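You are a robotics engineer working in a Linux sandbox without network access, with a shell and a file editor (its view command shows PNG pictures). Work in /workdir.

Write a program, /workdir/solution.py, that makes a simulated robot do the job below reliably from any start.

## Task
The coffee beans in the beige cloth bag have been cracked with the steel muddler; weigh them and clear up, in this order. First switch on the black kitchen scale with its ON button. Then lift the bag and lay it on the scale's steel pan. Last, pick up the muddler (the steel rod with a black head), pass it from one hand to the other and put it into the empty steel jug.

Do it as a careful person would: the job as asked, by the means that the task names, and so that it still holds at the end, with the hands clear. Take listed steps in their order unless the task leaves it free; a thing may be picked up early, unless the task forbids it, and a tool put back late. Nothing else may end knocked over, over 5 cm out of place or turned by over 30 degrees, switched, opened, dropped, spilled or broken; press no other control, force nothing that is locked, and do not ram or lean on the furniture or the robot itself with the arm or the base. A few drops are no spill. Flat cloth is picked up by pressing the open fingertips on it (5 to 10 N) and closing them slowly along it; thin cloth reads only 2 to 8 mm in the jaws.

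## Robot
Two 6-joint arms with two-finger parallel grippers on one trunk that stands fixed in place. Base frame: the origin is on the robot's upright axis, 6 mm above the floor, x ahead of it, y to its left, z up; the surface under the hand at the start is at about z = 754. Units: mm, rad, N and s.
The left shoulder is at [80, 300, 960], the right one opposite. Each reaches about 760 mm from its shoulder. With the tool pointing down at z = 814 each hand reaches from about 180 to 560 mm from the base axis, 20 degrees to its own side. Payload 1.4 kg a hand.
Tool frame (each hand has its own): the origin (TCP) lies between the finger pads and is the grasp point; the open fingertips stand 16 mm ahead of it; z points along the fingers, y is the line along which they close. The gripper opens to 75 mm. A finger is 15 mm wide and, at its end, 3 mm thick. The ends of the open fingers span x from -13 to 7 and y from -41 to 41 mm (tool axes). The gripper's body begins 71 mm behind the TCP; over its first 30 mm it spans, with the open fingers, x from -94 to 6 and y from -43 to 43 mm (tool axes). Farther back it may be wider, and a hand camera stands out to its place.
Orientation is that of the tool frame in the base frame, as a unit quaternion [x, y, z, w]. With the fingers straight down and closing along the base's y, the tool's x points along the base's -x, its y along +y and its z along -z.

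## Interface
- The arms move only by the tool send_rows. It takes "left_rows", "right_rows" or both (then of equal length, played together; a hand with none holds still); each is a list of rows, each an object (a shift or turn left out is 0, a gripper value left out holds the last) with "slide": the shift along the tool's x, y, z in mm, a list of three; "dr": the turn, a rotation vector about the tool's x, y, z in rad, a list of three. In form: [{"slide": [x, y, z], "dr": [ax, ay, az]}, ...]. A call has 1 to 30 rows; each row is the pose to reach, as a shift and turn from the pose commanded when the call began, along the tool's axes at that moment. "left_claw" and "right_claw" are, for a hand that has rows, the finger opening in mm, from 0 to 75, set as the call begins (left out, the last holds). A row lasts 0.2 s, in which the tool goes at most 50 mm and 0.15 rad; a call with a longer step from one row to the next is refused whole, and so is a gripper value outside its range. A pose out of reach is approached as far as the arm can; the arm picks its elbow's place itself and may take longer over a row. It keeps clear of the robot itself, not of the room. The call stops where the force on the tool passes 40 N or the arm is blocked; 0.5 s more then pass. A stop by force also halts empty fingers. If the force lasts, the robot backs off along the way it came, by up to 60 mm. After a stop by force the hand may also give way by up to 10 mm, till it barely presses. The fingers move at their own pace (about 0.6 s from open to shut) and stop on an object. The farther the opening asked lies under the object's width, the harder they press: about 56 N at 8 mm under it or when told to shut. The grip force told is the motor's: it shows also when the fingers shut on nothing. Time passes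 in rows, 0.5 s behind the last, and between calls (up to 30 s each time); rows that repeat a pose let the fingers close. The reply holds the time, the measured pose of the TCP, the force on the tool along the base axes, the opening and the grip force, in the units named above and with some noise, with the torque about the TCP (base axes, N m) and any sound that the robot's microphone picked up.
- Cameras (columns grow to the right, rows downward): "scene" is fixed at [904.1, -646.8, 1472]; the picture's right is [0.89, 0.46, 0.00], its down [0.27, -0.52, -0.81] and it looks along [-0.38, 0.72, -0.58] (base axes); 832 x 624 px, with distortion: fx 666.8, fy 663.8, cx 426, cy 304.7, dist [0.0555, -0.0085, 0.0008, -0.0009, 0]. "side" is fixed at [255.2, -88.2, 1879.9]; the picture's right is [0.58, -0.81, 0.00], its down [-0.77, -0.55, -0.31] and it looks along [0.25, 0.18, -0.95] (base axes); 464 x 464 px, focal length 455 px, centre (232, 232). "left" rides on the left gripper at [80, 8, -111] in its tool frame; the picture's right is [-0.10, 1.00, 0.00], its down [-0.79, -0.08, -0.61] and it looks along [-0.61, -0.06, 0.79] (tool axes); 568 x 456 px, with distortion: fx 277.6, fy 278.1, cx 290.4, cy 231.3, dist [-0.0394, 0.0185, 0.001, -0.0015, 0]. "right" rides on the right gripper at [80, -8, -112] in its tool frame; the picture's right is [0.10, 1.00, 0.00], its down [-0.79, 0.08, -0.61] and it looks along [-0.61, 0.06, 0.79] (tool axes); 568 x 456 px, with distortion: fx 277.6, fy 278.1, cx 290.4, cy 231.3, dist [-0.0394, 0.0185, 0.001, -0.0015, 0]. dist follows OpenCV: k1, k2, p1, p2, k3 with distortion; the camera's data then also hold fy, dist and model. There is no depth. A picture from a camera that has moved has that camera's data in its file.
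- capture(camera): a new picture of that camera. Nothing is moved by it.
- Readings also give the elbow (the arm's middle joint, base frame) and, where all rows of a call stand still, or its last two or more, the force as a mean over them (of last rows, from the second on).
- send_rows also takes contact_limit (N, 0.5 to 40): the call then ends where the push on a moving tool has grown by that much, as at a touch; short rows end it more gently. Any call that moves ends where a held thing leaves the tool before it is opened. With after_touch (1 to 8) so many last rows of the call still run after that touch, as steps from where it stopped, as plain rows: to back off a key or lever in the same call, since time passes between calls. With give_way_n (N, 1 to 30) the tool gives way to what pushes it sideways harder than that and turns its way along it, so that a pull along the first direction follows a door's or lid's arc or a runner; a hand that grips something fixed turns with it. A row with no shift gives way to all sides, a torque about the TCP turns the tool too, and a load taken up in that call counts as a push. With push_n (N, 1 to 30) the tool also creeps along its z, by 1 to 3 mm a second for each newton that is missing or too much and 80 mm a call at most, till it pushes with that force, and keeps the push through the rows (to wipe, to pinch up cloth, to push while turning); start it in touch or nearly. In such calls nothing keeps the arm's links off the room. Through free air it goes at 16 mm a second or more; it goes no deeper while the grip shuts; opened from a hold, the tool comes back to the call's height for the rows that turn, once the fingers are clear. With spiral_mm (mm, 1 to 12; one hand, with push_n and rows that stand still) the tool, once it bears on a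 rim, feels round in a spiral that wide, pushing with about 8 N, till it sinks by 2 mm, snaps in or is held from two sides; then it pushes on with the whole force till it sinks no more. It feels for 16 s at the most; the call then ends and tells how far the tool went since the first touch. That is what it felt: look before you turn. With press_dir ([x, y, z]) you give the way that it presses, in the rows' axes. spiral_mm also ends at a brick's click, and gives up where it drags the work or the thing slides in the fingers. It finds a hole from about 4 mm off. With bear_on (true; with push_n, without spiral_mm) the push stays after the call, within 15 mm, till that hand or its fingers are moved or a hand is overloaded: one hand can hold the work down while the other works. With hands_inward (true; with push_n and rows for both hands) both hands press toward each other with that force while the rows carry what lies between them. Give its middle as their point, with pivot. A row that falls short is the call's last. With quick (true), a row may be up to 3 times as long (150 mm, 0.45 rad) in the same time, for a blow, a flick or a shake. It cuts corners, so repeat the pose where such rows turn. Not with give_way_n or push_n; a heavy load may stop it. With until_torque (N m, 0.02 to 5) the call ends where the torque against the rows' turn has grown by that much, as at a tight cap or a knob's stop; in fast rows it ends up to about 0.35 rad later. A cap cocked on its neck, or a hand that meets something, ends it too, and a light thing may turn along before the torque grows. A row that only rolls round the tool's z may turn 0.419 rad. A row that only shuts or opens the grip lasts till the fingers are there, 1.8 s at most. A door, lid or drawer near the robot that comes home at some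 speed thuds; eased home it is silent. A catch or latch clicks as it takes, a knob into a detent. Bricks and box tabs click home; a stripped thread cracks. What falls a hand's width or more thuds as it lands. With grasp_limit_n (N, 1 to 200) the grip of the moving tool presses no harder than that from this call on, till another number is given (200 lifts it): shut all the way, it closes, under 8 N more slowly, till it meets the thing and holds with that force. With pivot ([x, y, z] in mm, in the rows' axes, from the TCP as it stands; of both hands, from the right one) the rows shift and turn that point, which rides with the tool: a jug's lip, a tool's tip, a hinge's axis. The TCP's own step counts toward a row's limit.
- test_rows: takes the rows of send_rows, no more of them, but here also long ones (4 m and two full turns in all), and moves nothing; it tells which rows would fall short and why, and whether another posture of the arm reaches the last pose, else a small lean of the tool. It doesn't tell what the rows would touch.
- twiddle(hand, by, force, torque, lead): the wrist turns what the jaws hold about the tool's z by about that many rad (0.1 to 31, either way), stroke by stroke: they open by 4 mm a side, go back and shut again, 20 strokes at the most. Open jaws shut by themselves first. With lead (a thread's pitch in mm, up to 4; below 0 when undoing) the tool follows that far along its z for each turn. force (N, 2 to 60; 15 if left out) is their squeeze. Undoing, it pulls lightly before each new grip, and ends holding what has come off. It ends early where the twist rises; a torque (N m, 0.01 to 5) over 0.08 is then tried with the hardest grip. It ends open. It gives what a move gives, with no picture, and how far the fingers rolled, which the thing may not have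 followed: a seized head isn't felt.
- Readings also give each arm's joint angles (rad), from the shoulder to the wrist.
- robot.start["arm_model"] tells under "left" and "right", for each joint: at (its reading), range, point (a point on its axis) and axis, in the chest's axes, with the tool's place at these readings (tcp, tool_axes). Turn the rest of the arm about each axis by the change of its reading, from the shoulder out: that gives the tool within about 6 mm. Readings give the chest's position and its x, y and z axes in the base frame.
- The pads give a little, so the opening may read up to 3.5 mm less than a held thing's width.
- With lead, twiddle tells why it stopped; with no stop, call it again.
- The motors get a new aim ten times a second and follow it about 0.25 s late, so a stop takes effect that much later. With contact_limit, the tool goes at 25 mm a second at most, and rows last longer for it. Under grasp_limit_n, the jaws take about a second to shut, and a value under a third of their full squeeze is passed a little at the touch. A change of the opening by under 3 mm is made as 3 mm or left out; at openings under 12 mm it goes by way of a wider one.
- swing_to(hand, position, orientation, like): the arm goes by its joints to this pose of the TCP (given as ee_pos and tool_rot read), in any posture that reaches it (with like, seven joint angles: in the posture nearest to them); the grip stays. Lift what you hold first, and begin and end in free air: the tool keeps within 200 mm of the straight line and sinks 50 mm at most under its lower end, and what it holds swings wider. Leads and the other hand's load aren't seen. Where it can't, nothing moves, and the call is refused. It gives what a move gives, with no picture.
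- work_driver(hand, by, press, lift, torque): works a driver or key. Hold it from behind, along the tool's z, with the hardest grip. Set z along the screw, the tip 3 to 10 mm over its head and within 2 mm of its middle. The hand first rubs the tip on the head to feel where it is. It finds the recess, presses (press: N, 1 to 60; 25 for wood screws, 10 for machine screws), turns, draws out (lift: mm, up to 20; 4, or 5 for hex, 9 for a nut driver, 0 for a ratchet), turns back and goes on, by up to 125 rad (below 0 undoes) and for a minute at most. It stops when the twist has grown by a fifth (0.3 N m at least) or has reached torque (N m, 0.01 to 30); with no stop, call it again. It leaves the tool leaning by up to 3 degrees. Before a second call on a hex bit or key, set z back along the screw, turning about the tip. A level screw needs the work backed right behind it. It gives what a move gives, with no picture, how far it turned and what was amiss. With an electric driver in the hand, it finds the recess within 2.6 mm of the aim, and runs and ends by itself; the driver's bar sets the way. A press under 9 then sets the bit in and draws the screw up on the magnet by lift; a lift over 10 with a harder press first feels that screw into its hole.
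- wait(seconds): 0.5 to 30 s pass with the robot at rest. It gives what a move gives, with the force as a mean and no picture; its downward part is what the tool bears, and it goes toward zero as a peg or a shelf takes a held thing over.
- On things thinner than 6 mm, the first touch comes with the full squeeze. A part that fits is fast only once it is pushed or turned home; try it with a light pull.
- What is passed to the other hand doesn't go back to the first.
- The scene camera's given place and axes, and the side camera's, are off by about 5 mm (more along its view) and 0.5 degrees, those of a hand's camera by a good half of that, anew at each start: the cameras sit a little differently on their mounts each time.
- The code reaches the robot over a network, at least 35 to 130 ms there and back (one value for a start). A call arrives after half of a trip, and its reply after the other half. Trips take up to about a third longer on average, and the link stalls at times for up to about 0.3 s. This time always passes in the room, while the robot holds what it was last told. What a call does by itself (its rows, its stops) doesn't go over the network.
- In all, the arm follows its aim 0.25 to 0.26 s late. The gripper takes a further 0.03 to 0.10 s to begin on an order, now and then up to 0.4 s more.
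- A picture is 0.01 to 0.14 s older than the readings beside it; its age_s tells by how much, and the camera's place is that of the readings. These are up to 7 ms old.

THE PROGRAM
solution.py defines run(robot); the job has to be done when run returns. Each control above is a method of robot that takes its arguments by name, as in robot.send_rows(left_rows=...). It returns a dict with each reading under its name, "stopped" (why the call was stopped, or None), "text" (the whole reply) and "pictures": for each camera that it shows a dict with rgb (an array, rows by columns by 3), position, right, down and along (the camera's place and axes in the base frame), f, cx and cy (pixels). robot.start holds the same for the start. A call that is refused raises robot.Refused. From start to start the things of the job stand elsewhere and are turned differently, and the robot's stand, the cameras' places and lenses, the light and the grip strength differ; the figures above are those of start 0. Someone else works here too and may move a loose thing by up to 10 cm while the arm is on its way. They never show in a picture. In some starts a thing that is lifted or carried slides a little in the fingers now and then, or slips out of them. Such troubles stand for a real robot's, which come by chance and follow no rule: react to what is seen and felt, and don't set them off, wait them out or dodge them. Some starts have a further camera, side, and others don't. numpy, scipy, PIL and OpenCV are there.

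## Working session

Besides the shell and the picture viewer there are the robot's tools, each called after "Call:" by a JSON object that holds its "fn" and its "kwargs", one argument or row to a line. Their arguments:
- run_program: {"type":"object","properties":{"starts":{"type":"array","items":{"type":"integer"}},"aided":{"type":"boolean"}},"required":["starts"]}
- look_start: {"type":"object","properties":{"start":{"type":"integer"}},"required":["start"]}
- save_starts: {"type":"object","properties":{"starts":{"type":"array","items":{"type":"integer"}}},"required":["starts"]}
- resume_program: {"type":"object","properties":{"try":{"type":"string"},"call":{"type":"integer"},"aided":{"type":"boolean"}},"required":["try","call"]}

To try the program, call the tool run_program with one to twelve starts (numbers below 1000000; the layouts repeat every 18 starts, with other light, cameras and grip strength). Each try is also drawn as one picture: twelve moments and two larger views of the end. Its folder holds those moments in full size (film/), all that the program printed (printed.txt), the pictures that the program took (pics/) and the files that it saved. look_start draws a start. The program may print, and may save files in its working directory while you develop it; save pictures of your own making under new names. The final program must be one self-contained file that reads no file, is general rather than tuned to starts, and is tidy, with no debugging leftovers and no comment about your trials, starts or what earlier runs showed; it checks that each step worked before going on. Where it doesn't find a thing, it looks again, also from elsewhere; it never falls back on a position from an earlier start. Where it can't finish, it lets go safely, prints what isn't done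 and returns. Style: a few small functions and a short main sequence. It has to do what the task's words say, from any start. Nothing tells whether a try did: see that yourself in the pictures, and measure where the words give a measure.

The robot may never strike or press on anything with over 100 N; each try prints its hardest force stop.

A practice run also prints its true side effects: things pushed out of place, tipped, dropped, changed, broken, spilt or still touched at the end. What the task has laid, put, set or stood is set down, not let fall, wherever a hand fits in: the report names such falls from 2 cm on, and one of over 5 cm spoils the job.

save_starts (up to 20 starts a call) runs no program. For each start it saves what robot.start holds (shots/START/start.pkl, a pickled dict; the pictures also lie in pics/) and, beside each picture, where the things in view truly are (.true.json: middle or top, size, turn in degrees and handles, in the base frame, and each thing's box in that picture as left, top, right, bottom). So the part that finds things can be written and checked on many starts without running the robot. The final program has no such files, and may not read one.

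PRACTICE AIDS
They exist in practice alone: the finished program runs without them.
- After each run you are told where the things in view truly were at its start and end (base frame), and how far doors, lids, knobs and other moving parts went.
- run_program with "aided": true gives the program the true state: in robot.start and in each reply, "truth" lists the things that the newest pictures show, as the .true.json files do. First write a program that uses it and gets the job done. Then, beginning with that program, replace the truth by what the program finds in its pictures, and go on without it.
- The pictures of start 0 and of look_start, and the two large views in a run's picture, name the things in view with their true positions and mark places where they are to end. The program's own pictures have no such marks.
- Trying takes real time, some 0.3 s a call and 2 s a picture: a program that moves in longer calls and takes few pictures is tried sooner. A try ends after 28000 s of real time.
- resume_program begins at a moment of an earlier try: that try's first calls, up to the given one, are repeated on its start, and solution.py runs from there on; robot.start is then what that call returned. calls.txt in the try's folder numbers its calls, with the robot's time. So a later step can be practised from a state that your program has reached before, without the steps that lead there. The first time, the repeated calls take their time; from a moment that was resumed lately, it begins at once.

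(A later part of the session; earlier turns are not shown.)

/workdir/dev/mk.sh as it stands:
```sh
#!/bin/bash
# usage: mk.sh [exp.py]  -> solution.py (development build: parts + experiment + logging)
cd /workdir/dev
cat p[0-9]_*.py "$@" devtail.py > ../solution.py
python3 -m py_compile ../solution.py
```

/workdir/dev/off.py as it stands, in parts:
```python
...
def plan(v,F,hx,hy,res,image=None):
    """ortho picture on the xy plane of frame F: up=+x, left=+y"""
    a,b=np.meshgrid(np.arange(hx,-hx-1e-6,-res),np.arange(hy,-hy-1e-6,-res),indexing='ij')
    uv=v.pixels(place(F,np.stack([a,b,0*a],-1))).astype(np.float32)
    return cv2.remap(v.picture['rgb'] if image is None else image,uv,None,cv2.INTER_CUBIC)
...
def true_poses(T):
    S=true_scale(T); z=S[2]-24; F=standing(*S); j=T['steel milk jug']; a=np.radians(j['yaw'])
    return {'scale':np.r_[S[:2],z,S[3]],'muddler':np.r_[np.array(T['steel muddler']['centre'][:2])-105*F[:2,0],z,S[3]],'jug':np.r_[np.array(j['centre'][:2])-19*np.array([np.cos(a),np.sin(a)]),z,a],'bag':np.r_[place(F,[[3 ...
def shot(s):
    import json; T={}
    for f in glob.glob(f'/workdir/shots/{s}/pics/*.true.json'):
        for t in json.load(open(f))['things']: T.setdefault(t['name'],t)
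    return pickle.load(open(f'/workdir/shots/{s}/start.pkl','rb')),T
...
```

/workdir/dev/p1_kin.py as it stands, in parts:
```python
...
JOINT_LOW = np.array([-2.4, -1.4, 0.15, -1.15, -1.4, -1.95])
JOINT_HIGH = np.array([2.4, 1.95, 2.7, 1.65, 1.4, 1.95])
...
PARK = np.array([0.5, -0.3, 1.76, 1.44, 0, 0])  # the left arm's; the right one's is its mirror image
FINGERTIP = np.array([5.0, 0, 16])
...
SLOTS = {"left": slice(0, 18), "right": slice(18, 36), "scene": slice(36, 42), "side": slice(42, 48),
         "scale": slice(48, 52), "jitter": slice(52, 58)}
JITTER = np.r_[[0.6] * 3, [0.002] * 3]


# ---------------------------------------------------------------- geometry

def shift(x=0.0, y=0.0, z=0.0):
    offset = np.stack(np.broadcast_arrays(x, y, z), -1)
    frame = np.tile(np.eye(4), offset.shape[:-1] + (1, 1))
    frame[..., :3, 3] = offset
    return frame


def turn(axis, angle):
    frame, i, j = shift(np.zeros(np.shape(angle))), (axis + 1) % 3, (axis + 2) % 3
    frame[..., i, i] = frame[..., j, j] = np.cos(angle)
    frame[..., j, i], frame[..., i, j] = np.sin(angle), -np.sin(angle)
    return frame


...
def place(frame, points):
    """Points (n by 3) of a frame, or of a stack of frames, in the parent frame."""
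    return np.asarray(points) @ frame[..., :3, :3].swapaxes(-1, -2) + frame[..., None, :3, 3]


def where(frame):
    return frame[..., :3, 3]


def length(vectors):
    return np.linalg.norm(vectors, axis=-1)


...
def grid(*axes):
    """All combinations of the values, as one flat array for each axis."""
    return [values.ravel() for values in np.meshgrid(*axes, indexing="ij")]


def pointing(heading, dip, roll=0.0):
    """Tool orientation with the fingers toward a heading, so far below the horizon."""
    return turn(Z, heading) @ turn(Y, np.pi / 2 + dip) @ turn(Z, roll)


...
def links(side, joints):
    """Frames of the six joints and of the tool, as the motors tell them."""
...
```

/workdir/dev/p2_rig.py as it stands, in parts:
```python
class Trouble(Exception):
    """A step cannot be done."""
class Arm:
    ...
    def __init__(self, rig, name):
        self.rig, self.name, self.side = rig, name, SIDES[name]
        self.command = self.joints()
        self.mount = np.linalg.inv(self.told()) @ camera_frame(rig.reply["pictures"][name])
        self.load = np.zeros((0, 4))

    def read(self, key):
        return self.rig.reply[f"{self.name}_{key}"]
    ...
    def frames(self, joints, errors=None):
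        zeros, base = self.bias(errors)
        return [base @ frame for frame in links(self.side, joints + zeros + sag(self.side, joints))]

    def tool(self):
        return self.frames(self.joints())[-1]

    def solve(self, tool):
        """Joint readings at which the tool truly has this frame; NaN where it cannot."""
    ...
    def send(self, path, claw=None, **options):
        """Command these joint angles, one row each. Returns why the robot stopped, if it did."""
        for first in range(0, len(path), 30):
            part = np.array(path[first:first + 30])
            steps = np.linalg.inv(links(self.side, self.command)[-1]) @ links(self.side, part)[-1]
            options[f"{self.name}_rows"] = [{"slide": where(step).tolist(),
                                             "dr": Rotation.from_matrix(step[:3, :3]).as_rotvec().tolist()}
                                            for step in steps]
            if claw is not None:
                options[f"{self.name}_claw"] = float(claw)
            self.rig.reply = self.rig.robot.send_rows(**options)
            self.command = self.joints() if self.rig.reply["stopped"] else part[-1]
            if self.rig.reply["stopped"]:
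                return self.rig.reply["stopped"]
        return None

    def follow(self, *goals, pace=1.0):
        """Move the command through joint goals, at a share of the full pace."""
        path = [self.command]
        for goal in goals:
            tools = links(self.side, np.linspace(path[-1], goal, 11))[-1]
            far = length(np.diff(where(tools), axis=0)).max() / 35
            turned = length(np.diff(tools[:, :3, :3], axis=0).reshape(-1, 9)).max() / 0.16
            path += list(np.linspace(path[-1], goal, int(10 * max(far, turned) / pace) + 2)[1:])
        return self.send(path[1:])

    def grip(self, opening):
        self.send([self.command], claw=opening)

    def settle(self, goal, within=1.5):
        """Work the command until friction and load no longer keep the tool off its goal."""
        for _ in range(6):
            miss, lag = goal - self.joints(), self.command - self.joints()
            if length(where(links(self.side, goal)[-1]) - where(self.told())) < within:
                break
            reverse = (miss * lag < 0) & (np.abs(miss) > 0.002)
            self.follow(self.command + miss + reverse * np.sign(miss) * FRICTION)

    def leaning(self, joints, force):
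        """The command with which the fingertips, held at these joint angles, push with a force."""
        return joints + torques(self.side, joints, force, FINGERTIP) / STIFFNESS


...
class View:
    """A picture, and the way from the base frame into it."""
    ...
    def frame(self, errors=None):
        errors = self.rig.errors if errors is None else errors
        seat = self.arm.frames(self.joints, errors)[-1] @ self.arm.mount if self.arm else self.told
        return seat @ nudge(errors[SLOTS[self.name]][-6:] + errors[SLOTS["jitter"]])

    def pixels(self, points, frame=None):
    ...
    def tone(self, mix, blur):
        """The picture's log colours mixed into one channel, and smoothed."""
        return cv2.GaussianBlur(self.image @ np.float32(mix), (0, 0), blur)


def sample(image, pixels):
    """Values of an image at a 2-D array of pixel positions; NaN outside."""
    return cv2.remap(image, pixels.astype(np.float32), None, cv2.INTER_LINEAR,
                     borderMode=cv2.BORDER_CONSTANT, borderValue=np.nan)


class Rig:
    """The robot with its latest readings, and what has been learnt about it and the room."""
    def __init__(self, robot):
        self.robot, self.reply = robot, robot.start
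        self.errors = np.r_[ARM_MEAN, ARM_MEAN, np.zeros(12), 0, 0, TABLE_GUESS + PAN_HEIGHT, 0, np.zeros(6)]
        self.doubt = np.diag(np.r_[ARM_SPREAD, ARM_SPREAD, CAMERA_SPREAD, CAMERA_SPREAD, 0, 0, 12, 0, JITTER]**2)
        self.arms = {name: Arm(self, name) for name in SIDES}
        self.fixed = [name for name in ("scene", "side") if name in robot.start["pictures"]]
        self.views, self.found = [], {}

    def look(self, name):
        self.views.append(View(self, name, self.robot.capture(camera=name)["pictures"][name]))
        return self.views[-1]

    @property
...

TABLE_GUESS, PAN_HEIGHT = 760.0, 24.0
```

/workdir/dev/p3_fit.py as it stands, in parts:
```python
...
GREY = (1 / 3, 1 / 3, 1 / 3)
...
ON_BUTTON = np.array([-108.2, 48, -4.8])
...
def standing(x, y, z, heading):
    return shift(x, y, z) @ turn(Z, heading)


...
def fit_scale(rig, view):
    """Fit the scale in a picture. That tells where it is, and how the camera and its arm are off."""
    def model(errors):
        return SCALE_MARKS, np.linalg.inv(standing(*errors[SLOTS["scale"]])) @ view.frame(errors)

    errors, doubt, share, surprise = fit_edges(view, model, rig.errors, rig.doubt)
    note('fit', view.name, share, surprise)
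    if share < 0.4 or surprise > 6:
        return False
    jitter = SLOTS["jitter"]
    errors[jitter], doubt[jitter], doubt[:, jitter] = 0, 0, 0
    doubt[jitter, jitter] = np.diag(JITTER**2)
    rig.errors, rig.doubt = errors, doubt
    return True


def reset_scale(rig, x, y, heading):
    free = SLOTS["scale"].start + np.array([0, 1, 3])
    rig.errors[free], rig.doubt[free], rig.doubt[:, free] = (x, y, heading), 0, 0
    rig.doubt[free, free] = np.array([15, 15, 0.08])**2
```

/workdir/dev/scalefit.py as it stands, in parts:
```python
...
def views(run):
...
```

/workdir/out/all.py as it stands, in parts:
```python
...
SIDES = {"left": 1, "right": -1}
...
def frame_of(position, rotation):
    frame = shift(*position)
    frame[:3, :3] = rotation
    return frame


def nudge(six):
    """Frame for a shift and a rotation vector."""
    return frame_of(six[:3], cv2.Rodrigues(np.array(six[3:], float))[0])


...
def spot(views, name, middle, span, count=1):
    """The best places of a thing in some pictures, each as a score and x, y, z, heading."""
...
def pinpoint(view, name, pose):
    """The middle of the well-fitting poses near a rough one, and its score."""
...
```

View /workdir/out/z.png

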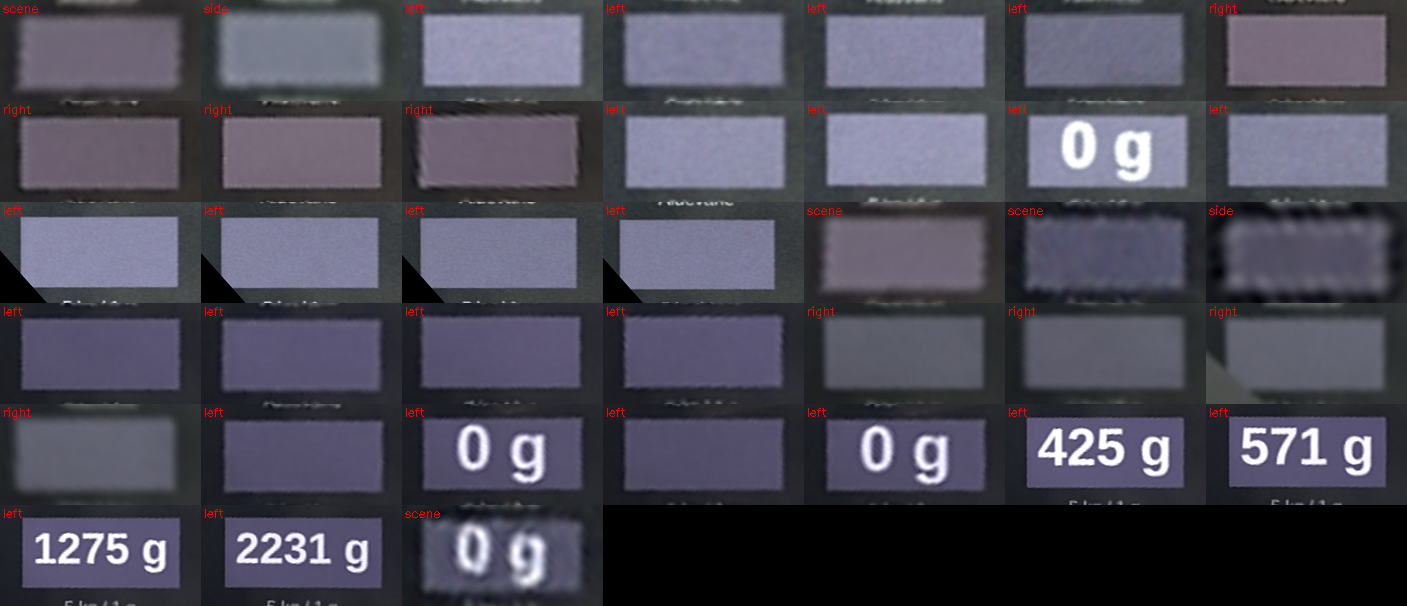

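```bash
cd /workdir/dev && mkdir -p old && cp p[0-9]_*.py old/ && python3 - <<'E'
import re
s=open('p1_kin.py').read()
s=s.replace('''JITTER = np.r_[[0.6] * 3, [0.002] * 3]
''','''JITTER = np.r_[[0.6] * 3, [0.002] * 3]

WORK_HEIGHT = 758.0  # first guess of the table's height, which the cameras correct
CRUISE = 165  # height over the table at which the hands travel
PAN_HEIGHT, MUDDLER_LENGTH = 24.0, 210.0
''')
open('p1_kin.py','w').write(s)
s=open('p2_rig.py').read()
s=s.replace('''

TABLE_GUESS, PAN_HEIGHT = 760.0, 24.0
''','').replace('TABLE_GUESS','WORK_HEIGHT')
s=s.replace('''"""Command these joint angles, one row each. Returns why the robot stopped, if it did."""''','''"""Command these joint angles, one row each."""''')
s=s.replace('''                return self.rig.reply["stopped"]
        return None
''','''                raise Trouble(f"the {self.name} arm stopped: {self.rig.reply['stopped']}")
''')
s=s.replace('        return self.send(path[1:])','        self.send(path[1:])')
s=s.replace('''        self.views, self.found = [], {}
''','''        self.found = {}  # the things' poses: x, y, z of the foot, and heading
        self.presses, self.taker = 0, None
''')
s=s.replace('''        self.views.append(View(self, name, self.robot.capture(camera=name)["pictures"][name]))
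        return self.views[-1]
''','''        return View(self, name, self.robot.capture(camera=name)["pictures"][name])
''')
open('p2_rig.py','w').write(s)
E
cat > p5_plan.py <<'E'


# ---------------------------------------------------------------- moving about

POSTS = {  # upright cylinders that cover a thing: x, y, radius, height
    "scale": [(0, 0, 92, 24), (-70, 0, 88, 24)],
    "jug": [(0, 0, 46, 112), (52, 0, 32, 108)],
    "bag": [(0, 0, 130, -6), (0, 0, 75, 18), (-30, 120, 55, 5)],
    "muddler": [(x, 0, 24, 26) for x in (15, 60, 105, 150, 195)],
}


def posts(name, pose):
    x, y, radius, height = np.transpose(POSTS[name])
    return np.c_[place(standing(*pose), np.c_[x, y, height]), radius]


def gaps(arm, joints, ignore=()):
    """Room (mm) between each ball of the arm and the nearest thing that is known to be there."""
    rig, other = arm.rig, arm.rig.other(arm)
    centres, radii = arm.balls(joints)
    x, y, z = np.moveaxis(centres, -1, 0)
    room = np.minimum(z - rig.table, np.max([x - 182, z - 893, 820 - z, np.abs(y) - 422], 0))
    trunk = [(60, 300, 1020, 60), (60, -300, 1020, 60), (-30, 0, 2000, 45)]
    things = [posts(name, pose) for name, pose in rig.found.items() if name not in ignore]
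    for post_x, post_y, top, radius in np.vstack([trunk, *things]):
        room = np.minimum(room, np.maximum(np.hypot(x - post_x, y - post_y) - radius, z - top))
    if "arm" not in ignore:
        for centre, radius in zip(*other.balls(other.command)):
            room = np.minimum(room, length(centres - centre) - radius)
    return room - radii


def lowest(arm, joints):
    centres, radii = arm.balls(joints)
    return (centres[..., Z] - radii).min(-1) - arm.rig.table


def strain(joints):
    """Grows as a posture nears the limits of the joints."""
    return (((2 * joints - JOINT_LOW - JOINT_HIGH) / (JOINT_HIGH - JOINT_LOW))**6).sum(-1)


def weigh_plans(arm, stages, cost, room=25, ignore=(), balls=slice(None)):
    """Joint angles for tool frames (stage by plan), and each plan's cost with its strain and lack of room."""
    joints = arm.solve(np.array(stages))
    possible = np.isfinite(joints).all((0, 2))
    free = gaps(arm, joints[:, possible], ignore)[..., balls].min((0, 2))
    extra = np.full(len(possible), np.inf)
    extra[possible] = np.where(free > 0, 3 * np.maximum(1 - free / room, 0)**2, np.inf)
    extra[possible] += 0.5 * strain(joints[:, possible]).max(0)
    return joints, cost + extra


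def cheapest(joints, cost):
    note('plan', cost.min(), np.argmin(cost), joints[-1, np.argmin(cost)])
    if not np.isfinite(cost.min()):
        raise Trouble("out of reach")
    return joints[:, np.argmin(cost)]


def travel(arm, goal):
    """Go to joint angles by the shortest way that stays high and clear of things."""
    start = arm.command
    if np.allclose(start, goal):
        return
    detours = np.random.default_rng(0).normal(size=(300, 6)) * np.linspace(0, 0.6, 300)[:, None]
    middles = np.clip((start + goal) / 2 + detours, JOINT_LOW, JOINT_HIGH)
    part = np.linspace(0, 1, 25)[:, None, None]
    ways = start + part * (goal - start) + 4 * part * (1 - part) * (middles - (start + goal) / 2)
    free, height = gaps(arm, ways).min(-1), lowest(arm, ways)
    tips = where(links(arm.side, ways)[-1])
    from_end = np.minimum(length(tips - tips[0]), length(tips - tips[-1]))
    short = np.maximum(np.minimum(35, free[[0, -1]].min() + 0.3 * from_end) - free,
                       np.minimum(CRUISE, height[[0, -1]].min() + 0.7 * from_end) - height).max(0)
    short += 1000 * ((ways < JOINT_LOW - 0.1) | (ways > JOINT_HIGH + 0.1)).any((0, 2))
    way = ways[:, np.argmin(np.maximum(short, 0) + 10 * length(detours))]
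    if short.min() > 5: note('travel', arm.name, short.min(), free[:, 0].min())  # dev
    arm.follow(*way[6::6], pace=0.6 if len(arm.load) else 1.0)


def park(arm):
    travel(arm, PARK * [arm.side, 1, 1, 1, 1, 1])


def descend(arm, stages, force):
    """Go down through the stages with care, and bear on what is at the last with a force."""
    for before, goal in zip(stages, stages[1:-1]):
        arm.follow(arm.command + goal - before, pace=0.3)
        arm.settle(goal)
    arm.follow(arm.command + arm.leaning(stages[-1], [0, 0, -force]) - stages[-2], pace=0.2)


def rise(arm, stages):
    arm.follow(*stages[::-1], pace=0.3)


def bearing(arm, point):
    return np.arctan2(point[Y] - 300 * arm.side, point[X] - 60)


def reach(arm, point):
    return np.hypot(point[Y] - 300 * arm.side, point[X] - 60)


def by_fingertips(frames):
    """Tool frames whose fingertips have their lowest edge where these frames have their origin."""
    return frames @ shift(0.5 + 6 * np.tanh(frames[..., Z, X] / 0.3), 0, -FINGERTIP[Z])


def viewpoints(arm, target, distance=300):
    """Postures from which the hand's camera has a point in clear view, with their costs."""
    aside, dip, roll, far = grid(np.linspace(-0.9, 0.9, 7), np.linspace(0.4, 2, 9), np.linspace(-1.2, 1.2, 5),
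                                 np.array([0.85, 1, 1.2, 1.5, 2, 2.6]))
    sight = where(arm.mount) + (distance * far)[:, None] * [-0.29, 0, 0.96]
    tools = shift(*target) @ pointing(bearing(arm, target) + aside, dip, roll) @ shift(*-sight.T)
    cost = 0.3 * aside**2 + 0.2 * roll**2 + 1.5 * (dip - 1.5)**2 + 2 * np.abs(far - 1)
    joints, cost = weigh_plans(arm, [tools], cost, room=40)
    return joints, np.where(lowest(arm, joints[0]) > 145, cost, np.inf)
E
cat > p6_look.py <<'E'


# ---------------------------------------------------------------- finding the things

SURE = {"scale": 0.6, "muddler": 0.7, "jug": 0.5, "bag": 0.5}  # least likeness in a close picture
SUPPORTS = {"bag": (31, 15, 0)}  # heights over the table at which a thing may lie


def hints(rig, name, arms):
    """Where a thing may be: where it was last, where the fixed cameras suggest, where the hands' cameras do."""
    if name in rig.found:
        yield rig.found[name]
    level = rig.table + SUPPORTS.get(name, [0])[0]
    for arm in arms:
        park(arm)
    for _, pose in spot([rig.look(camera) for camera in rig.fixed], name, [500, 0, level], 850, 3):
        yield pose
    for swing in (-0.5, 0.3, 1.1):
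        for arm in arms:
            target = [60 + 500 * np.cos(swing), (300 + 500 * np.sin(swing)) * arm.side, level]
            yield spot([look_at(arm, target, 450)], name, target, 400)[0][1]


def look_at(arm, target, distance=300):
    if not len(arm.rig.other(arm).load):
        park(arm.rig.other(arm))
    travel(arm, cheapest(*viewpoints(arm, target, distance))[0])
    return arm.rig.look(arm.name)


def measure(rig, view, name, hint):
    """The exact pose of a thing that a close picture shows near a hint, or None."""
    roughs = [spot([view], name, [*hint[:2], rig.table + support], 140)[0][1] for support in SUPPORTS.get(name, [0])]
    score, pose = max((pinpoint(view, name, rough) for rough in roughs), key=lambda fit: fit[0])
    record('measure', name, view, score, pose)  # dev
    if score < SURE[name]:
        return None
    if name == "scale":
        reset_scale(rig, *pose[[0, 1, 3]])
        return rig.found["scale"] if fit_scale(rig, view) else None
    return pose


def locate(rig, name, arm=None):
    """Find a thing, and measure it with the camera of this hand or else of the nearer one."""
    arms = [arm] if arm else rig.arms.values()
    for hint in hints(rig, name, arms):
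        view = look_at(min(arms, key=lambda arm: reach(arm, hint)), posts(name, hint).mean(0)[:3])
        pose = measure(rig, view, name, hint)
        if pose is not None:
            rig.found[name] = pose
            return view
    raise Trouble(f"the {name} is not to be seen")


def calibrate(arm):
    """Learn how an arm's readings are off, by looking at the scale from very different postures."""
    rig, used, good = arm.rig, [], 0
    park(rig.other(arm))
    while good < 4:
        if len(used) == 9:
            raise Trouble(f"the {arm.name} camera does not make out the scale")
        (joints,), cost = viewpoints(arm, posts("scale", rig.found["scale"]).mean(0)[:3], 330)
        novelty = np.min([length(joints - before) for before in used], 0) if used else 0
        used.append(joints[np.nanargmin(cost - 2 * np.minimum(novelty, 1.5))])
        travel(arm, used[-1])
        good += fit_scale(rig, rig.look(arm.name))


def approach(arm, name, plan):
    """Bring the hand to the first stage of a plan for a thing. Returns all its stages."""
    rig = arm.rig
    stages = cheapest(*plan(arm, standing(*rig.found[name])))
    travel(arm, stages[0])
    for camera in [arm.name, *rig.fixed]: record('hover', name, rig.look(camera), 0, rig.found[name])  # dev
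    return stages
E
cat > p7_steps.py <<'E'


# ---------------------------------------------------------------- the scale

def get_bearings(rig):
    locate(rig, "scale")
    for arm in rig.arms.values():
        calibrate(arm)
        park(arm)
    for camera in rig.fixed:
        fit_scale(rig, rig.look(camera))
    for name in ("jug", "muddler", "bag"):
        locate(rig, name)


def display_lit(rig, view):
    x, y = np.meshgrid(np.arange(-116, -100), np.arange(-20, 21))
    points = place(standing(*rig.found["scale"]), np.stack([x, y, 0 * x + 18], -1))
    field, digits = np.nanpercentile(sample(view.tone(GREY, 0.5), view.pixels(points)), [50, 97])
    note('display', digits - field)
    return digits - field > 0.15


def button_plans(arm, scale):
    button = where(scale @ shift(*ON_BUTTON) @ shift(z=PAN_HEIGHT))
    aside, dip, roll = grid(np.linspace(-0.9, 0.9, 7), np.linspace(0.9, 2.3, 15), np.linspace(-1.5, 1.5, 7))
    tools = by_fingertips(shift(*button) @ pointing(bearing(arm, button) + aside, dip, roll))
    cost = 3 * (dip - 1.45)**2 + 0.2 * aside**2 + 0.1 * roll**2
    return weigh_plans(arm, [shift(z=up) @ tools for up in (110, 30, 4, 0)], cost, ignore=["scale"],
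                       balls=slice(4, None))


def switch_on(rig):
    """Press ON, a little harder each time, till the display is lit."""
    arm = min(rig.arms.values(), key=lambda arm: button_plans(arm, standing(*rig.found["scale"]))[1].min())
    arm.grip(0)
    while not display_lit(rig, locate(rig, "scale", arm)):
        if rig.presses == len(PRESSES):
            raise Trouble("the display stays dark")
        stages = approach(arm, "scale", button_plans)
        rig.presses += 1
        descend(arm, stages, PRESSES[rig.presses - 1])
        record('press', 'scale', rig.look(arm.name), 0, rig.found['scale'])  # dev
        note('tip', place(np.linalg.inv(standing(*rig.found['scale']) @ shift(*ON_BUTTON) @ shift(z=24)) @ arm.tool(), [[0, 0, 16]]))
        rise(arm, stages)


PRESSES = (7, 14, 22, 30)


# ---------------------------------------------------------------- the bag

BAG_PINCH, BAG_MIDDLE = np.array([-8, 10, 17]), np.array([-3, 18, 0])
BAG_BALLS = np.array([(x, y, 20, 30) for x, y in ((-50, 0), (40, 0), (0, -40), (10, 100), (-35, 130), (-75, 125))])


def pinch_plans(arm, bag):
    middle = where(bag @ shift(*BAG_PINCH))
    short, aside, dip = grid(np.arange(0, 60, 3), np.linspace(-0.6, 0.6, 9), np.radians(np.arange(26, 75, 2)))
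    ahead = shift(*middle) @ turn(Z, bearing(arm, middle))
    stages = [by_fingertips(ahead @ shift(-short - back, 0, up) @ pointing(aside, dip))
              for up, back in ((150, 40), (90, 15), (45, 0), (10, 0), (-5, 0))]
    cost = (short / 25)**2 + aside**2 + 4 * (dip - 1.1)**2
    return weigh_plans(arm, stages, cost, room=15, balls=slice(8, None))


def laying_plans(arm, scale):
    dip = -np.arcsin(np.linalg.inv(arm.held)[Z, Z])
    spin, tilt = grid(np.radians(np.arange(0, 360, 5)), np.radians(np.arange(0, 45, 3)))
    middle = where(arm.held @ shift(*BAG_MIDDLE))
    level = scale @ shift(z=PAN_HEIGHT + 1) @ turn(Z, spin) @ shift(*-BAG_MIDDLE) @ np.linalg.inv(arm.held)
    tools = level @ shift(*FINGERTIP) @ turn(Y, tilt) @ shift(*-FINGERTIP)
    return weigh_plans(arm, [shift(z=up) @ tools for up in (140, 80, 30, 0)], (tilt / 0.3)**2, room=12, ignore=["scale"])


def take_up(arm, name, balls):
    """Note that the hand now carries a thing."""
    arm.hold(standing(*arm.rig.found.pop(name)), balls)


def off_pan(rig):
    return length((where(standing(*rig.found["bag"]) @ shift(*BAG_MIDDLE)) - rig.found["scale"][:3])[:2])


def weigh_bag(rig):
    locate(rig, "bag")
    if off_pan(rig) < 25:
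        return
    arm = min(rig.arms.values(), key=lambda arm: reach(arm, rig.found["bag"]))
    arm.grip(75)
    stages = approach(arm, "bag", pinch_plans)
    descend(arm, stages, 7)
    arm.grip(0)
    note('pinch', place(np.linalg.inv(standing(*rig.found['bag'])) @ arm.tool(), [FINGERTIP]), arm.read('finger_gap'))
    bag = rig.found.pop("bag")
    bag[Z] = place(arm.tool(), [FINGERTIP])[0, Z] - BAG_PINCH[Z]
    arm.hold(standing(*bag), BAG_BALLS)
    rise(arm, stages)
    for camera in [arm.name, *rig.fixed]: record('lifted', 'bag', rig.look(camera), 0, bag)  # dev
    stages = approach(arm, "scale", laying_plans)
    descend(arm, stages, 0)
    laid = arm.tool() @ arm.held
    arm.release(35, 70)
    rise(arm, stages)
    rig.found["bag"] = np.r_[where(laid), np.arctan2(laid[Y, X], laid[X, X])]
    display_lit(rig, locate(rig, "bag", arm))
    note('off pan', off_pan(rig))
    if off_pan(rig) > 25:
        raise Trouble("the bag lies off the middle of the pan")


# ---------------------------------------------------------------- the muddler

MUDDLER_BALLS = np.array([(x, 0, 0, 13) for x in (13, 60, 105, 150, 197)])


def picking_plans(arm, muddler):
    along, flip, dip = grid(np.arange(35, 81, 5), [0, np.pi], np.radians(np.arange(40, 121, 5)))
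    tools = by_fingertips(muddler @ shift(along, 0, 1) @ pointing(flip, dip))
    cost = ((along - 72) / 25)**2 + 2 * (dip - 1.35)**2
    return weigh_plans(arm, [shift(z=up) @ tools for up in (120, 35, 5, 0)], cost, room=15, ignore=["muddler"],
                       balls=slice(4, None))


def end_grip(slant):
    """The tool's frame in the muddler's, gripping the steel end at a slant to the rod."""
    return shift(172) @ turn(Y, -np.pi / 2 - slant) @ shift(z=-3)


def jug_plans(arm, jug, held=None):
    held = arm.held if held is None else held
    circle = np.radians(np.arange(0, 360, 20))
    way, lean, spin = grid(circle, np.radians([8, 14, 20]), circle)
    tools = [jug @ turn(Z, way) @ shift(out * np.tan(lean), 0, up) @ turn(Y, -np.pi / 2 - lean) @ turn(X, spin)
             @ np.linalg.inv(held) for up, out in ((165, 0), (135, 0), (95, 0), (20, 48), (8, 55))]
    return weigh_plans(arm, tools, ((lean - 0.26) / 0.15)**2, balls=slice(16))


def holds_muddler(arm):
    return len(arm.load) > 0 and 15 < arm.read("finger_gap") < 30


def pick_muddler(rig):
    locate(rig, "muddler")
    arm = min(rig.arms.values(), key=lambda arm: reach(arm, rig.found["muddler"]) - reach(arm, rig.found["jug"]))
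    locate(rig, "jug", rig.other(arm))
    locate(rig, "muddler", arm)
    arm.grip(70)
    stages = approach(arm, "muddler", picking_plans)
    descend(arm, stages, 1)
    arm.grip(0)
    arm.hold(standing(*rig.found.pop("muddler")) @ shift(z=12.5), MUDDLER_BALLS)
    note('pick', arm.held[:3], arm.read('finger_gap'))
    rise(arm, stages)
    if not holds_muddler(arm):
        raise Trouble("the muddler is not in the fingers")
    return arm


def hand_over(giver):
    rig, taker = giver.rig, giver.rig.other(giver)
    jug = standing(*rig.found["jug"])
    slant = min(np.radians([15, 30, 45, 60]),
                key=lambda slant: jug_plans(taker, jug, np.linalg.inv(end_grip(slant)))[1].min() + slant)
    x, y, up, heading, dip, roll = grid([300, 370, 440, 510], [-140, -70, 0, 70, 140], [130, 180, 230],
                                        np.linspace(-0.4, 1.8, 7) * taker.side, np.linspace(-0.2, 1.3, 6),
                                        np.linspace(-1.5, 1.5, 7))
    offers = shift(x, y, rig.table + up) @ pointing(heading, dip, roll)
    rods = offers @ giver.held
    safe = (rig.found["scale"] + rig.origin)[:2] / 2
    cost = 2 * (1 - rods[:, Z, X]) + up / 150 + (length(where(offers)[:, :2] - safe) / 200)**2
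    (offering,), cost = weigh_plans(giver, [offers], cost, room=40, ignore=["arm"])
    index, spin = grid(np.flatnonzero(np.isfinite(cost)), [-np.pi / 2, np.pi / 2])
    grips = turn(X, spin) @ end_grip(slant)
    backs = shift(z=[-90, -45, 0])
    _, cost = weigh_plans(taker, [rods[index] @ grips @ back for back in backs], cost[index], room=35, ignore=["arm"])
    best = np.argmin(cost)
    note('meet', slant, cost[best], where(offers[index[best]]), safe, rods[index[best], :3, 0])
    if not np.isfinite(cost[best]):
        raise Trouble("the hands cannot meet")
    park(taker)
    travel(giver, offering[index[best]])
    giver.settle(offering[index[best]])
    taker.grip(65)
    stages = taker.solve(giver.tool() @ giver.held @ grips[best] @ backs)
    travel(taker, stages[0])
    taker.settle(stages[0])
    for camera in [taker.name, giver.name, *rig.fixed]: record('offer', 'muddler', rig.look(camera), 0, giver.tool() @ giver.held)  # dev
    taker.follow(*stages[1:], pace=0.3)
    taker.settle(stages[-1])
    taker.grip(0)
    taker.hold(giver.tool() @ giver.held, MUDDLER_BALLS)
    note('take', taker.held[:3], taker.read('finger_gap'))
    if not holds_muddler(taker):
        taker.release(65)
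        rise(taker, stages)
        raise Trouble("the other hand missed the muddler")
    giver.release(70)
    rig.taker = taker
    back_off(giver, 60)
    park(giver)


def back_off(arm, distance):
    """Draw the open hand back along its fingers, as far of the way as the arm can."""
    way = arm.solve(arm.tool() @ shift(z=-np.linspace(0, distance, 9)[1:]))
    way = way[np.isfinite(way).all(1)]
    if len(way) < 8: note('back off short', len(way))  # dev
    arm.follow(arm.command, *way)


def put_away(rig):
    arm = next((arm for arm in rig.arms.values() if holds_muddler(arm)), None) or pick_muddler(rig)
    if arm is not rig.taker:
        hand_over(arm)
    arm = rig.taker
    stages = approach(arm, "jug", jug_plans)
    record('over', 'muddler', rig.look(arm.name), 0, arm.tool() @ arm.held)  # dev
    descend(arm, stages, 3)
    record('bottom', 'muddler', rig.look(arm.name), 0, arm.tool() @ arm.held)  # dev
    arm.follow(arm.joints(), pace=0.3)
    arm.release(65)
    back_off(arm, 80)
    rig.found['standing'] = rig.found['jug']
    locate(rig, "jug", arm)


POSTS['standing'] = [(0, 0, 85, 205)]


# ---------------------------------------------------------------- the job

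def run(robot):
    rig = Rig(robot)
    try:
        get_bearings(rig)
        rig.origin = rig.found['muddler'] + np.r_[105 * np.cos(rig.found['muddler'][3]), 105 * np.sin(rig.found['muddler'][3]), 0, 0]
        for step in (switch_on, weigh_bag, put_away):
            try:
                step(rig)
            except Trouble as trouble:
                print(step.__name__, trouble)
                for camera in [*rig.arms, *rig.fixed]: rig.look(camera)
                if any(len(arm.load) for arm in rig.arms.values()): return
    except Trouble as trouble:
        print(trouble)
    for arm in rig.arms.values():
        park(arm)
E
python3 - <<'E'
s=open('/workdir/dev/p2_rig.py').read()
s=s.replace('''    def settle(self''','''    def hold(self, frame, balls):
        """Note that the hand now carries a thing that has this frame and is covered by these balls."""
        self.held = np.linalg.inv(self.tool()) @ frame
        self.load = np.c_[place(self.held, balls[:, :3]), balls[:, 3]]

    def release(self, *openings):
        self.held, self.load = None, np.zeros((0, 4))
        for opening in openings:
            self.grip(opening)

    def settle(self''').replace('''        self.load = np.zeros((0, 4))

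    def read''','''        self.held, self.load = None, np.zeros((0, 4))

    def read''')
open('/workdir/dev/p2_rig.py','w').write(s)
s=open('/workdir/dev/p3_fit.py').read()
s=s.replace('''    rig.errors, rig.doubt = errors, doubt
''','''    rig.errors, rig.doubt = errors, doubt
    rig.found["scale"] = errors[SLOTS["scale"]] - [0, 0, PAN_HEIGHT, 0]
''')
open('/workdir/dev/p3_fit.py','w').write(s)
E
cat > devtail.py <<'E'


# ---- development only
import pickle as _pickle, traceback as _tb
_notes = open('notes.txt', 'w'); _records = []; _spy = []
def note(*a):
    print(len(_spy[0].log) - 1, *[np.round(x, 2).tolist() if isinstance(x, (np.ndarray, float, np.floating)) else x for x in a], file=_notes, flush=True)
def record(tag, name, view, score, pose):
    rig = view.rig
    _records.append(dict(tag=tag, name=name, cam=view.name, picture=view.picture, frame=view.frame(), mask=np.packbits(np.isnan(view.image[..., 0])), score=score, pose=np.array(pose), table=rig.table,
                         truth={k: dict(v) for k, v in _spy[0].truth.items()}, call=len(_spy[0].log) - 1, found={k: v.copy() for k, v in rig.found.items()},
                         tools={n: a.tool() for n, a in rig.arms.items()}, held={n: a.held for n, a in rig.arms.items()}, errors=rig.errors.copy()))
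    if score: note(tag, name, view.name, score, np.array(pose))
class Spy:
    def __init__(s, robot): s.r = robot; s.start = robot.start; s.Refused = robot.Refused; s.log = [('start', {}, robot.start)]; s.truth = {}; s.see(robot.start)
    def see(s, d):
        for t in d.get('truth', []) or []: s.truth[t['name']] = dict(t, call=len(s.log) - 1)
    def __getattr__(s, n):
        def f(**k):
            d = getattr(s.r, n)(**k); s.log.append((n, k, d)); s.see(d); return d
        return f
_run = run
def run(robot):
    spy = Spy(robot); _spy[:] = [spy]
    try: _run(spy)
    except Exception: print(_tb.format_exc()[-500:])
    finally: _pickle.dump((spy.log, _records), open('log.pkl', 'wb'))
E
./mk.sh && df -h /workdir | tail -1 && du -sh ../runs
```

```text
/dev/vda        252G  2.3G   79G   3% /
637M	../runs
```

```bash
cd /workdir/dev && cat > mock.py <<'E'
"""kinematic dry run of the whole program: mock.py first last [verbose] [jitter mm]"""
import off
from off import *
from multiprocessing import Pool
import copy
cv2.setNumThreads(1)
class Mock:
    class Refused(Exception): pass
    def __init__(s,d): s.start=d; s.state={k:v for k,v in d.items() if k!='pictures'}; s.rows=0; s.gap=0
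    def send_rows(s,**k):
        s.state=dict(s.state)
        for n in SIDES:
            if n+'_rows' not in k: continue
            T=frame_of(s.state[n+'_ee_pos'],Rotation.from_quat(s.state[n+'_tool_rot']).as_matrix()); P=np.eye(4)
            for r in k[n+'_rows']:
                N=nudge(np.r_[r['slide'],r['dr']]); D=np.linalg.inv(P)@N; P=N; s.rows+=1
                assert length(where(D))<=50 and Rotation.from_matrix(D[:3,:3]).magnitude()<=.15,'step'
            T=T@N; s.state[n+'_ee_pos']=where(T); s.state[n+'_tool_rot']=Rotation.from_matrix(T[:3,:3]).as_quat()
            if n+'_claw' in k: s.state[n+'_finger_gap']=max(k[n+'_claw'],s.gap)
        return dict(s.state,stopped=None)
class V:
    def __init__(s,n): s.name=n
def one(s):
    d,T=shot(s%36); P=true_poses(T); m=Mock(d); out=[]; rng=np.random.default_rng(s); costs=[]
    if JIT: 
        n=rng.choice(list(P)); a=rng.uniform(0,7); P[n][:2]+=JIT*np.array([np.cos(a),np.sin(a)]); out.append(n+' %d'%np.degrees(a))
    def note(*a):
        if a[0]=='plan': costs.append(a[1])
        if VERB or a[0] in('travel','meet','back off short'): out.append(' '.join(str(np.round(x,1)) if not isinstance(x,str) else x for x in a))
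    def locate(rig,name,arm=None):
        if name=='scale': rig.errors[SLOTS['scale']]=P['scale']+[0,0,24,0]
        if name=='muddler' and rig.presses: m.gap=22
        pose=rig.found.get(name,P[name]); arms=[arm] if arm else rig.arms.values()
        v=off.look_at(min(arms,key=lambda a:off.reach(a,pose)),off.posts(name,pose).mean(0)[:3]); rig.found[name]=pose.copy(); costs.pop(); return v
    off.note=note; off.record=lambda *a:None; off.locate=locate; off.fit_scale=lambda *a:True; off.Rig.look=lambda r,n:V(n); off.display_lit=lambda rig,v:rig.presses>0
    off.print=lambda *a:out.append('!! '+' '.join(map(str,a)))
    for k,v in PATCH.items(): setattr(off,k,v)
    t=time.time(); off.run(m)
    return '%2d %ds rows %d costs %s '%(s,time.time()-t,m.rows,np.round(costs,1))+('\n' if VERB else '; ').join(out)
PATCH={}
VERB=len(sys.argv)>3 and sys.argv[3]=='1'; JIT=float(sys.argv[4]) if len(sys.argv)>4 else 0
with Pool(2) as p:
    for l in p.imap(one,range(int(sys.argv[1]),int(sys.argv[2]))): print(l,flush=True)
E
OMP_NUM_THREADS=1 python3 mock.py 0 18
```

```text
 0 6s rows 722 costs [0.1 2.2 0.  0.1 0.2] meet 0.3 1.6 [ 510. -140.  884.] [ 511.5 -112. ] [-0.2  0.6  0.8]
 1 6s rows 754 costs [0.1 1.6 0.  0.  0.2] meet 0.3 2.5 [ 440. -140.  881.] [ 433.5 -335.5] [-0.1  0.7  0.7]
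 2 6s rows 816 costs [0.8 0.2 3.5 0.5 0. ] meet 0.8 3.2 [ 300. -140.  883.] [ 205. -406.] [0.1 0.5 0.9]
 3 6s rows 738 costs [0.1 0.7 0.2 0.  0.2] meet 0.3 1.5 [ 440. -140.  891.] [ 445.  -127.5] [0.1 0.6 0.8]
 4 5s rows 734 costs [0.1 2.5 0.1 0.  0.3] meet 0.3 1.5 [ 510. -140.  892.] [ 457.  -160.5] [-0.2  0.5  0.8]
 5 6s rows 734 costs [0.1 1.9 0.2 0.  0.2] meet 0.3 1.6 [ 510. -140.  886.] [ 445.5 -168. ] [-0.2  0.5  0.8]
 6 5s rows 766 costs [0.1 0.5 0.7 1.6 0.1] meet 0.5 2.9 [ 300. -140.  945.] [ 244. -375.] [0.1 0.4 0.9]
 7 5s rows 723 costs [0.1 2.7 0.  0.  0.2] meet 0.3 1.5 [ 510. -140.  884.] [ 479. -149.] [-0.2  0.5  0.8]
 8 5s rows 731 costs [1.4 0.1 0.2 2.2 0.4] meet 0.3 2.8 [440. 140. 895.] [415.5 309. ] [-0.2  0.8  0.6]
 9 5s rows 789 costs [0.1 0.6 3.2 0.6 0. ] meet 0.8 3.3 [ 300. -140.  937.] [ 251.5 -401.5] [0.1 0.5 0.9]
10 5s rows 709 costs [0.1 1.3 0.1 0.  0.3] meet 0.3 1.5 [440. -70. 890.] [450.5 -59.5] [0.1 0.6 0.8]
11 5s rows 736 costs [0.1 0.9 0.1 0.9 0.1] meet 0.5 2.9 [ 300. -140.  934.] [ 288. -376.] [0.1 0.4 0.9]
12 5s rows 699 costs [0.  1.5 0.  0.  0.2] meet 0.3 1.5 [440. -70. 880.] [466.  -52.5] [0.1 0.6 0.8]
13 5s rows 715 costs [0.1 1.6 0.  0.1 0. ] meet 0.5 1.5 [510. -70. 900.] [516.  -38.5] [0.1 0.4 0.9]
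14 5s rows 722 costs [0.  1.4 0.  0.1 0.3] meet 0.3 1.5 [510. -70. 890.] [511.5 -41.5] [-0.2  0.6  0.8]
15 5s rows 683 costs [0.  2.2 0.1 0.2 0.2] meet 0.5 2.6 [ 300. -140.  888.] [ 342.5 -350.5] [0.1 0.6 0.8]
16 5s rows 797 costs [0.1 0.7 0.3 0.1 0. ] meet 1.0 3.5 [ 300. -140.  896.] [ 260.5 -427.5] [0.1 0.5 0.9]
17 5s rows 730 costs [0.1 2.3 0.  0.1 0. ] meet 0.5 1.6 [510. -70. 897.] [546.5 -71. ] [-0.1  0.6  0.8]
```

Call:
{"fn": "run_program", "kwargs": {
  "starts": [0,1,2,8],
  "aided": true
}}

```text
start 0: the program ran to its end; ended at 253 s after 172 calls; force stops 0; side effects: none; picture: runs/014_start0/film.png
truly, at the start (base frame, mm): power button middle [351.0, 51.0, 771.0], slid to -0.0 (shut 0.0, open 1.0); cloth bag middle [816.0, 273.0, 785.0]; scale pan top [460.0, 6.0, 778.0], turned -88.0 degrees; steel muddler middle [563.0, -230.0, 767.0], turned -88.0 degrees; steel milk jug middle [484.0, 242.0, 809.0], turned -28.0 degrees; tare button middle [354.0, -45.0, 771.0], slid to -0.0 (shut 0.0, open 1.0); kitchen scale middle [430.0, 5.0, 766.0], turned -88.0 degrees; grey plastic tub middle [676.0, -499.0, 815.0], turned -88.0 degrees; drawstring middle [740.0, 339.0, 762.0]; dish rack middle [719.0, -562.0, 827.0], turned -88.0 degrees; long steel spoon middle [781.0, -482.0, 822.0], turned -88.0 degrees; steel drain tray middle [721.0, -576.0, 762.0], turned -88.0 degrees
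truly, at the end (base frame, mm): power button middle [351.0, 51.0, 771.0], slid to -0.0 (shut 0.0, open 1.0); cloth bag middle [467.0, 8.0, 792.0]; scale pan top [460.0, 6.0, 778.0], turned -88.0 degrees; steel muddler middle [447.0, 262.0, 857.0], turned -77.0 degrees; steel milk jug middle [484.0, 244.0, 809.0], turned -26.0 degrees; tall glass middle [346.0, -738.0, 829.0], turned -88.0 degrees; drawstring middle [400.0, 85.0, 768.0]; tare button middle [354.0, -45.0, 771.0], slid to -0.0 (shut 0.0, open 1.0)
truly, parts that move: power button slides from 0 (shut) to 1 (open) mm: -0 at the start, -0 to 1.2 on the way, -0 at the end; tare button slides from 0 (shut) to 1 (open) mm: -0 at the start, -0 to -0 on the way, -0 at the end; wire clasp turns from 0 (shut) to 100 (open) degrees: -0 at the start, -0 to -0 on the way, -0 at the end; swing stopper turns from 0 (shut) to 110 (open) degrees: 0 at the start, 0 to 0 on the way, 0 at the end; whisk turns from 0 (shut) to 360 (open) degrees: 0.1 at the start, 0.1 to 0.1 on the way, 0.1 at the end
weigh_bag the bag lies off the middle of the pan

start 1: the program ran to its end; ended at 220 s after 138 calls; force stops 0; side effects: none; picture: runs/014_start1/film.png
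truly, at the start (base frame, mm): power button middle [274.0, -172.0, 767.0], slid to -0.0 (shut 0.0, open 1.0); cloth bag middle [740.0, 47.0, 781.0]; scale pan top [383.0, -217.0, 775.0], turned -88.0 degrees; steel muddler middle [484.0, -454.0, 763.0], turned -88.0 degrees; steel milk jug middle [360.0, 173.0, 806.0], turned -161.0 degrees; kitchen scale middle [353.0, -218.0, 763.0], turned -88.0 degrees; milk frother middle [694.0, 358.0, 773.0], turned -66.0 degrees; frother button middle [709.0, 360.0, 786.0], slid to -0.0 (shut 0.0, open 1.0); drawstring middle [665.0, 113.0, 758.0]; clear plastic cup middle [756.0, -278.0, 800.0], turned -68.0 degrees; phone middle [726.0, 443.0, 788.0], turned -38.0 degrees; brown pot lid middle [697.0, 590.0, 817.0], turned -48.0 degrees; small brown pot middle [700.0, 600.0, 790.0], turned -88.0 degrees; sealed cup sleeve middle [777.0, 507.0, 933.0], turned -88.0 degrees; steel saucer middle [700.0, 586.0, 764.0], turned -88.0 degrees; coffee drip filter middle [836.0, -369.0, 916.0], turned -88.0 degrees
truly, at the end (base frame, mm): power button middle [274.0, -172.0, 767.0], slid to -0.0 (shut 0.0, open 1.0); cloth bag middle [389.0, -215.0, 792.0]; scale pan top [383.0, -217.0, 775.0], turned -88.0 degrees; steel muddler middle [484.0, -454.0, 763.0], turned -88.0 degrees; steel milk jug middle [360.0, 173.0, 806.0], turned -161.0 degrees; tare button middle [276.0, -268.0, 767.0], slid to -0.0 (shut 0.0, open 1.0); kitchen scale middle [353.0, -218.0, 763.0], turned -88.0 degrees; drawstring middle [378.0, -124.0, 763.0]
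truly, parts that move: power button slides from 0 (shut) to 1 (open) mm: -0 at the start, -0 to 1.2 on the way, -0 at the end; frother button slides from 0 (shut) to 1 (open) mm: -0 at the start, -0 to -0 on the way, -0 at the end; tare button slides from 0 (shut) to 1 (open) mm: -0 at the start, -0 to -0 on the way, -0 at the end; wire clasp turns from 0 (shut) to 100 (open) degrees: -0 at the start, -0 to -0 on the way, -0 at the end; swing stopper turns from 0 (shut) to 110 (open) degrees: 0 at the start, 0 to 0 on the way, 0 at the end; whisk turns from 0 (shut) to 360 (open) degrees: 0.1 at the start, 0.1 to 0.1 on the way, 0.1 at the end
weigh_bag the bag lies off the middle of the pan
put_away out of reach

start 2: the program ran to its end; ended at 202 s after 125 calls; force stops 0; side effects: none; picture: runs/014_start2/film.png
truly, at the start (base frame, mm): power button middle [227.0, -178.0, 770.0], slid to -0.0 (shut 0.0, open 1.0); cloth bag middle [695.0, -394.0, 784.0]; scale pan top [263.0, -291.0, 777.0], turned -138.0 degrees; steel muddler middle [147.0, -521.0, 766.0], turned -138.0 degrees; steel milk jug middle [474.0, -133.0, 808.0], turned 8.0 degrees; kitchen scale middle [243.0, -268.0, 765.0], turned -138.0 degrees; tare button middle [156.0, -242.0, 770.0], slid to -0.0 (shut 0.0, open 1.0); drawstring middle [697.0, -294.0, 761.0]; clear plastic cup middle [456.0, -615.0, 803.0], turned -118.0 degrees; round wooden board middle [669.0, -443.0, 766.0], turned -138.0 degrees; filter plate middle [439.0, -735.0, 875.0], turned -138.0 degrees; coffee drip filter middle [439.0, -735.0, 919.0], turned -138.0 degrees; measuring jug middle [431.0, -717.0, 812.0], turned 112.0 degrees; filter lid middle [439.0, -735.0, 975.0], turned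 -138.0 degrees
truly, at the end (base frame, mm): power button middle [227.0, -178.0, 770.0], slid to -0.0 (shut 0.0, open 1.0); cloth bag middle [268.0, -309.0, 789.0]; scale pan top [263.0, -291.0, 777.0], turned -138.0 degrees; steel muddler middle [147.0, -521.0, 766.0], turned -138.0 degrees; steel milk jug middle [474.0, -133.0, 808.0], turned 8.0 degrees; kitchen scale middle [243.0, -268.0, 765.0], turned -138.0 degrees; drawstring middle [362.0, -317.0, 764.0]; tare button middle [156.0, -242.0, 770.0], slid to -0.0 (shut 0.0, open 1.0); clear plastic cup middle [456.0, -615.0, 803.0], turned -118.0 degrees; filter lid middle [439.0, -735.0, 975.0], turned -138.0 degrees; coffee drip filter middle [439.0, -735.0, 919.0], turned -138.0 degrees; filter plate middle [439.0, -735.0, 875.0], turned -138.0 degrees; measuring jug middle [431.0, -717.0, 812.0], turned 112.0 degrees
truly, parts that move: power button slides from 0 (shut) to 1 (open) mm: -0 at the start, -0 to 1.1 on the way, -0 at the end; tare button slides from 0 (shut) to 1 (open) mm: -0 at the start, -0 to -0 on the way, -0 at the end; wire clasp turns from 0 (shut) to 100 (open) degrees: -0 at the start, -0 to -0 on the way, -0 at the end; swing stopper turns from 0 (shut) to 110 (open) degrees: 0 at the start, 0 to 0 on the way, 0 at the end; whisk turns from 0 (shut) to 360 (open) degrees: 0.1 at the start, 0.1 to 0.1 on the way, 0.1 at the end; frother button slides from 0 (shut) to 1 (open) mm: -0 at the start, -0 to -0 on the way, -0 at the end
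  return _nanquantile_unchecked(
put_away out of reach

start 8: the program ran to its end; ended at 267 s after 175 calls; force stops 0; side effects: plastic cup tipped; plastic cup was pushed out of place; picture: runs/014_start8/film.png
truly, at the start (base frame, mm): power button middle [188.0, 334.0, 782.0], slid to -0.0 (shut 0.0, open 1.0); cloth bag middle [408.0, 799.0, 795.0]; scale pan top [301.0, 368.0, 789.0], turned -49.0 degrees; steel muddler middle [530.0, 250.0, 777.0], turned -49.0 degrees; steel milk jug middle [78.0, 577.0, 820.0], turned -143.0 degrees; kitchen scale middle [278.0, 349.0, 777.0], turned -49.0 degrees; tare button middle [251.0, 261.0, 782.0], slid to -0.0 (shut 0.0, open 1.0); tall glass middle [681.0, -282.0, 840.0], turned -49.0 degrees; clear plastic cup middle [627.0, 559.0, 814.0], turned -29.0 degrees; filter plate middle [747.0, 540.0, 887.0], turned -49.0 degrees; measuring jug middle [729.0, 533.0, 824.0], turned -159.0 degrees; coffee drip filter middle [747.0, 540.0, 930.0], turned -49.0 degrees; filter lid middle [747.0, 540.0, 987.0], turned -49.0 degrees; grey plastic tub middle [786.0, 112.0, 826.0], turned -49.0 degrees
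truly, at the end (base frame, mm): power button middle [188.0, 334.0, 782.0], slid to -0.0 (shut 0.0, open 1.0); cloth bag middle [305.0, 372.0, 798.0]; scale pan top [301.0, 368.0, 789.0], turned -49.0 degrees; steel muddler middle [531.0, 474.0, 779.0], turned -68.0 degrees; steel milk jug middle [78.0, 577.0, 820.0], turned -143.0 degrees; kitchen scale middle [278.0, 349.0, 777.0], turned -49.0 degrees; drawstring middle [286.0, 475.0, 772.0]; clear plastic cup middle [596.0, 500.0, 802.0], turned -101.0 degrees
truly, parts that move: power button slides from 0 (shut) to 1 (open) mm: -0 at the start, -0 to 1.2 on the way, -0 at the end; tare button slides from 0 (shut) to 1 (open) mm: -0 at the start, -0 to -0 on the way, -0 at the end; swing stopper turns from 0 (shut) to 110 (open) degrees: 0 at the start, 0 to 0 on the way, 0 at the end; wire clasp turns from 0 (shut) to 100 (open) degrees: -0 at the start, -0 to -0 on the way, -0 at the end; frother button slides from 0 (shut) to 1 (open) mm: -0 at the start, -0 to -0 on the way, -0 at the end
```

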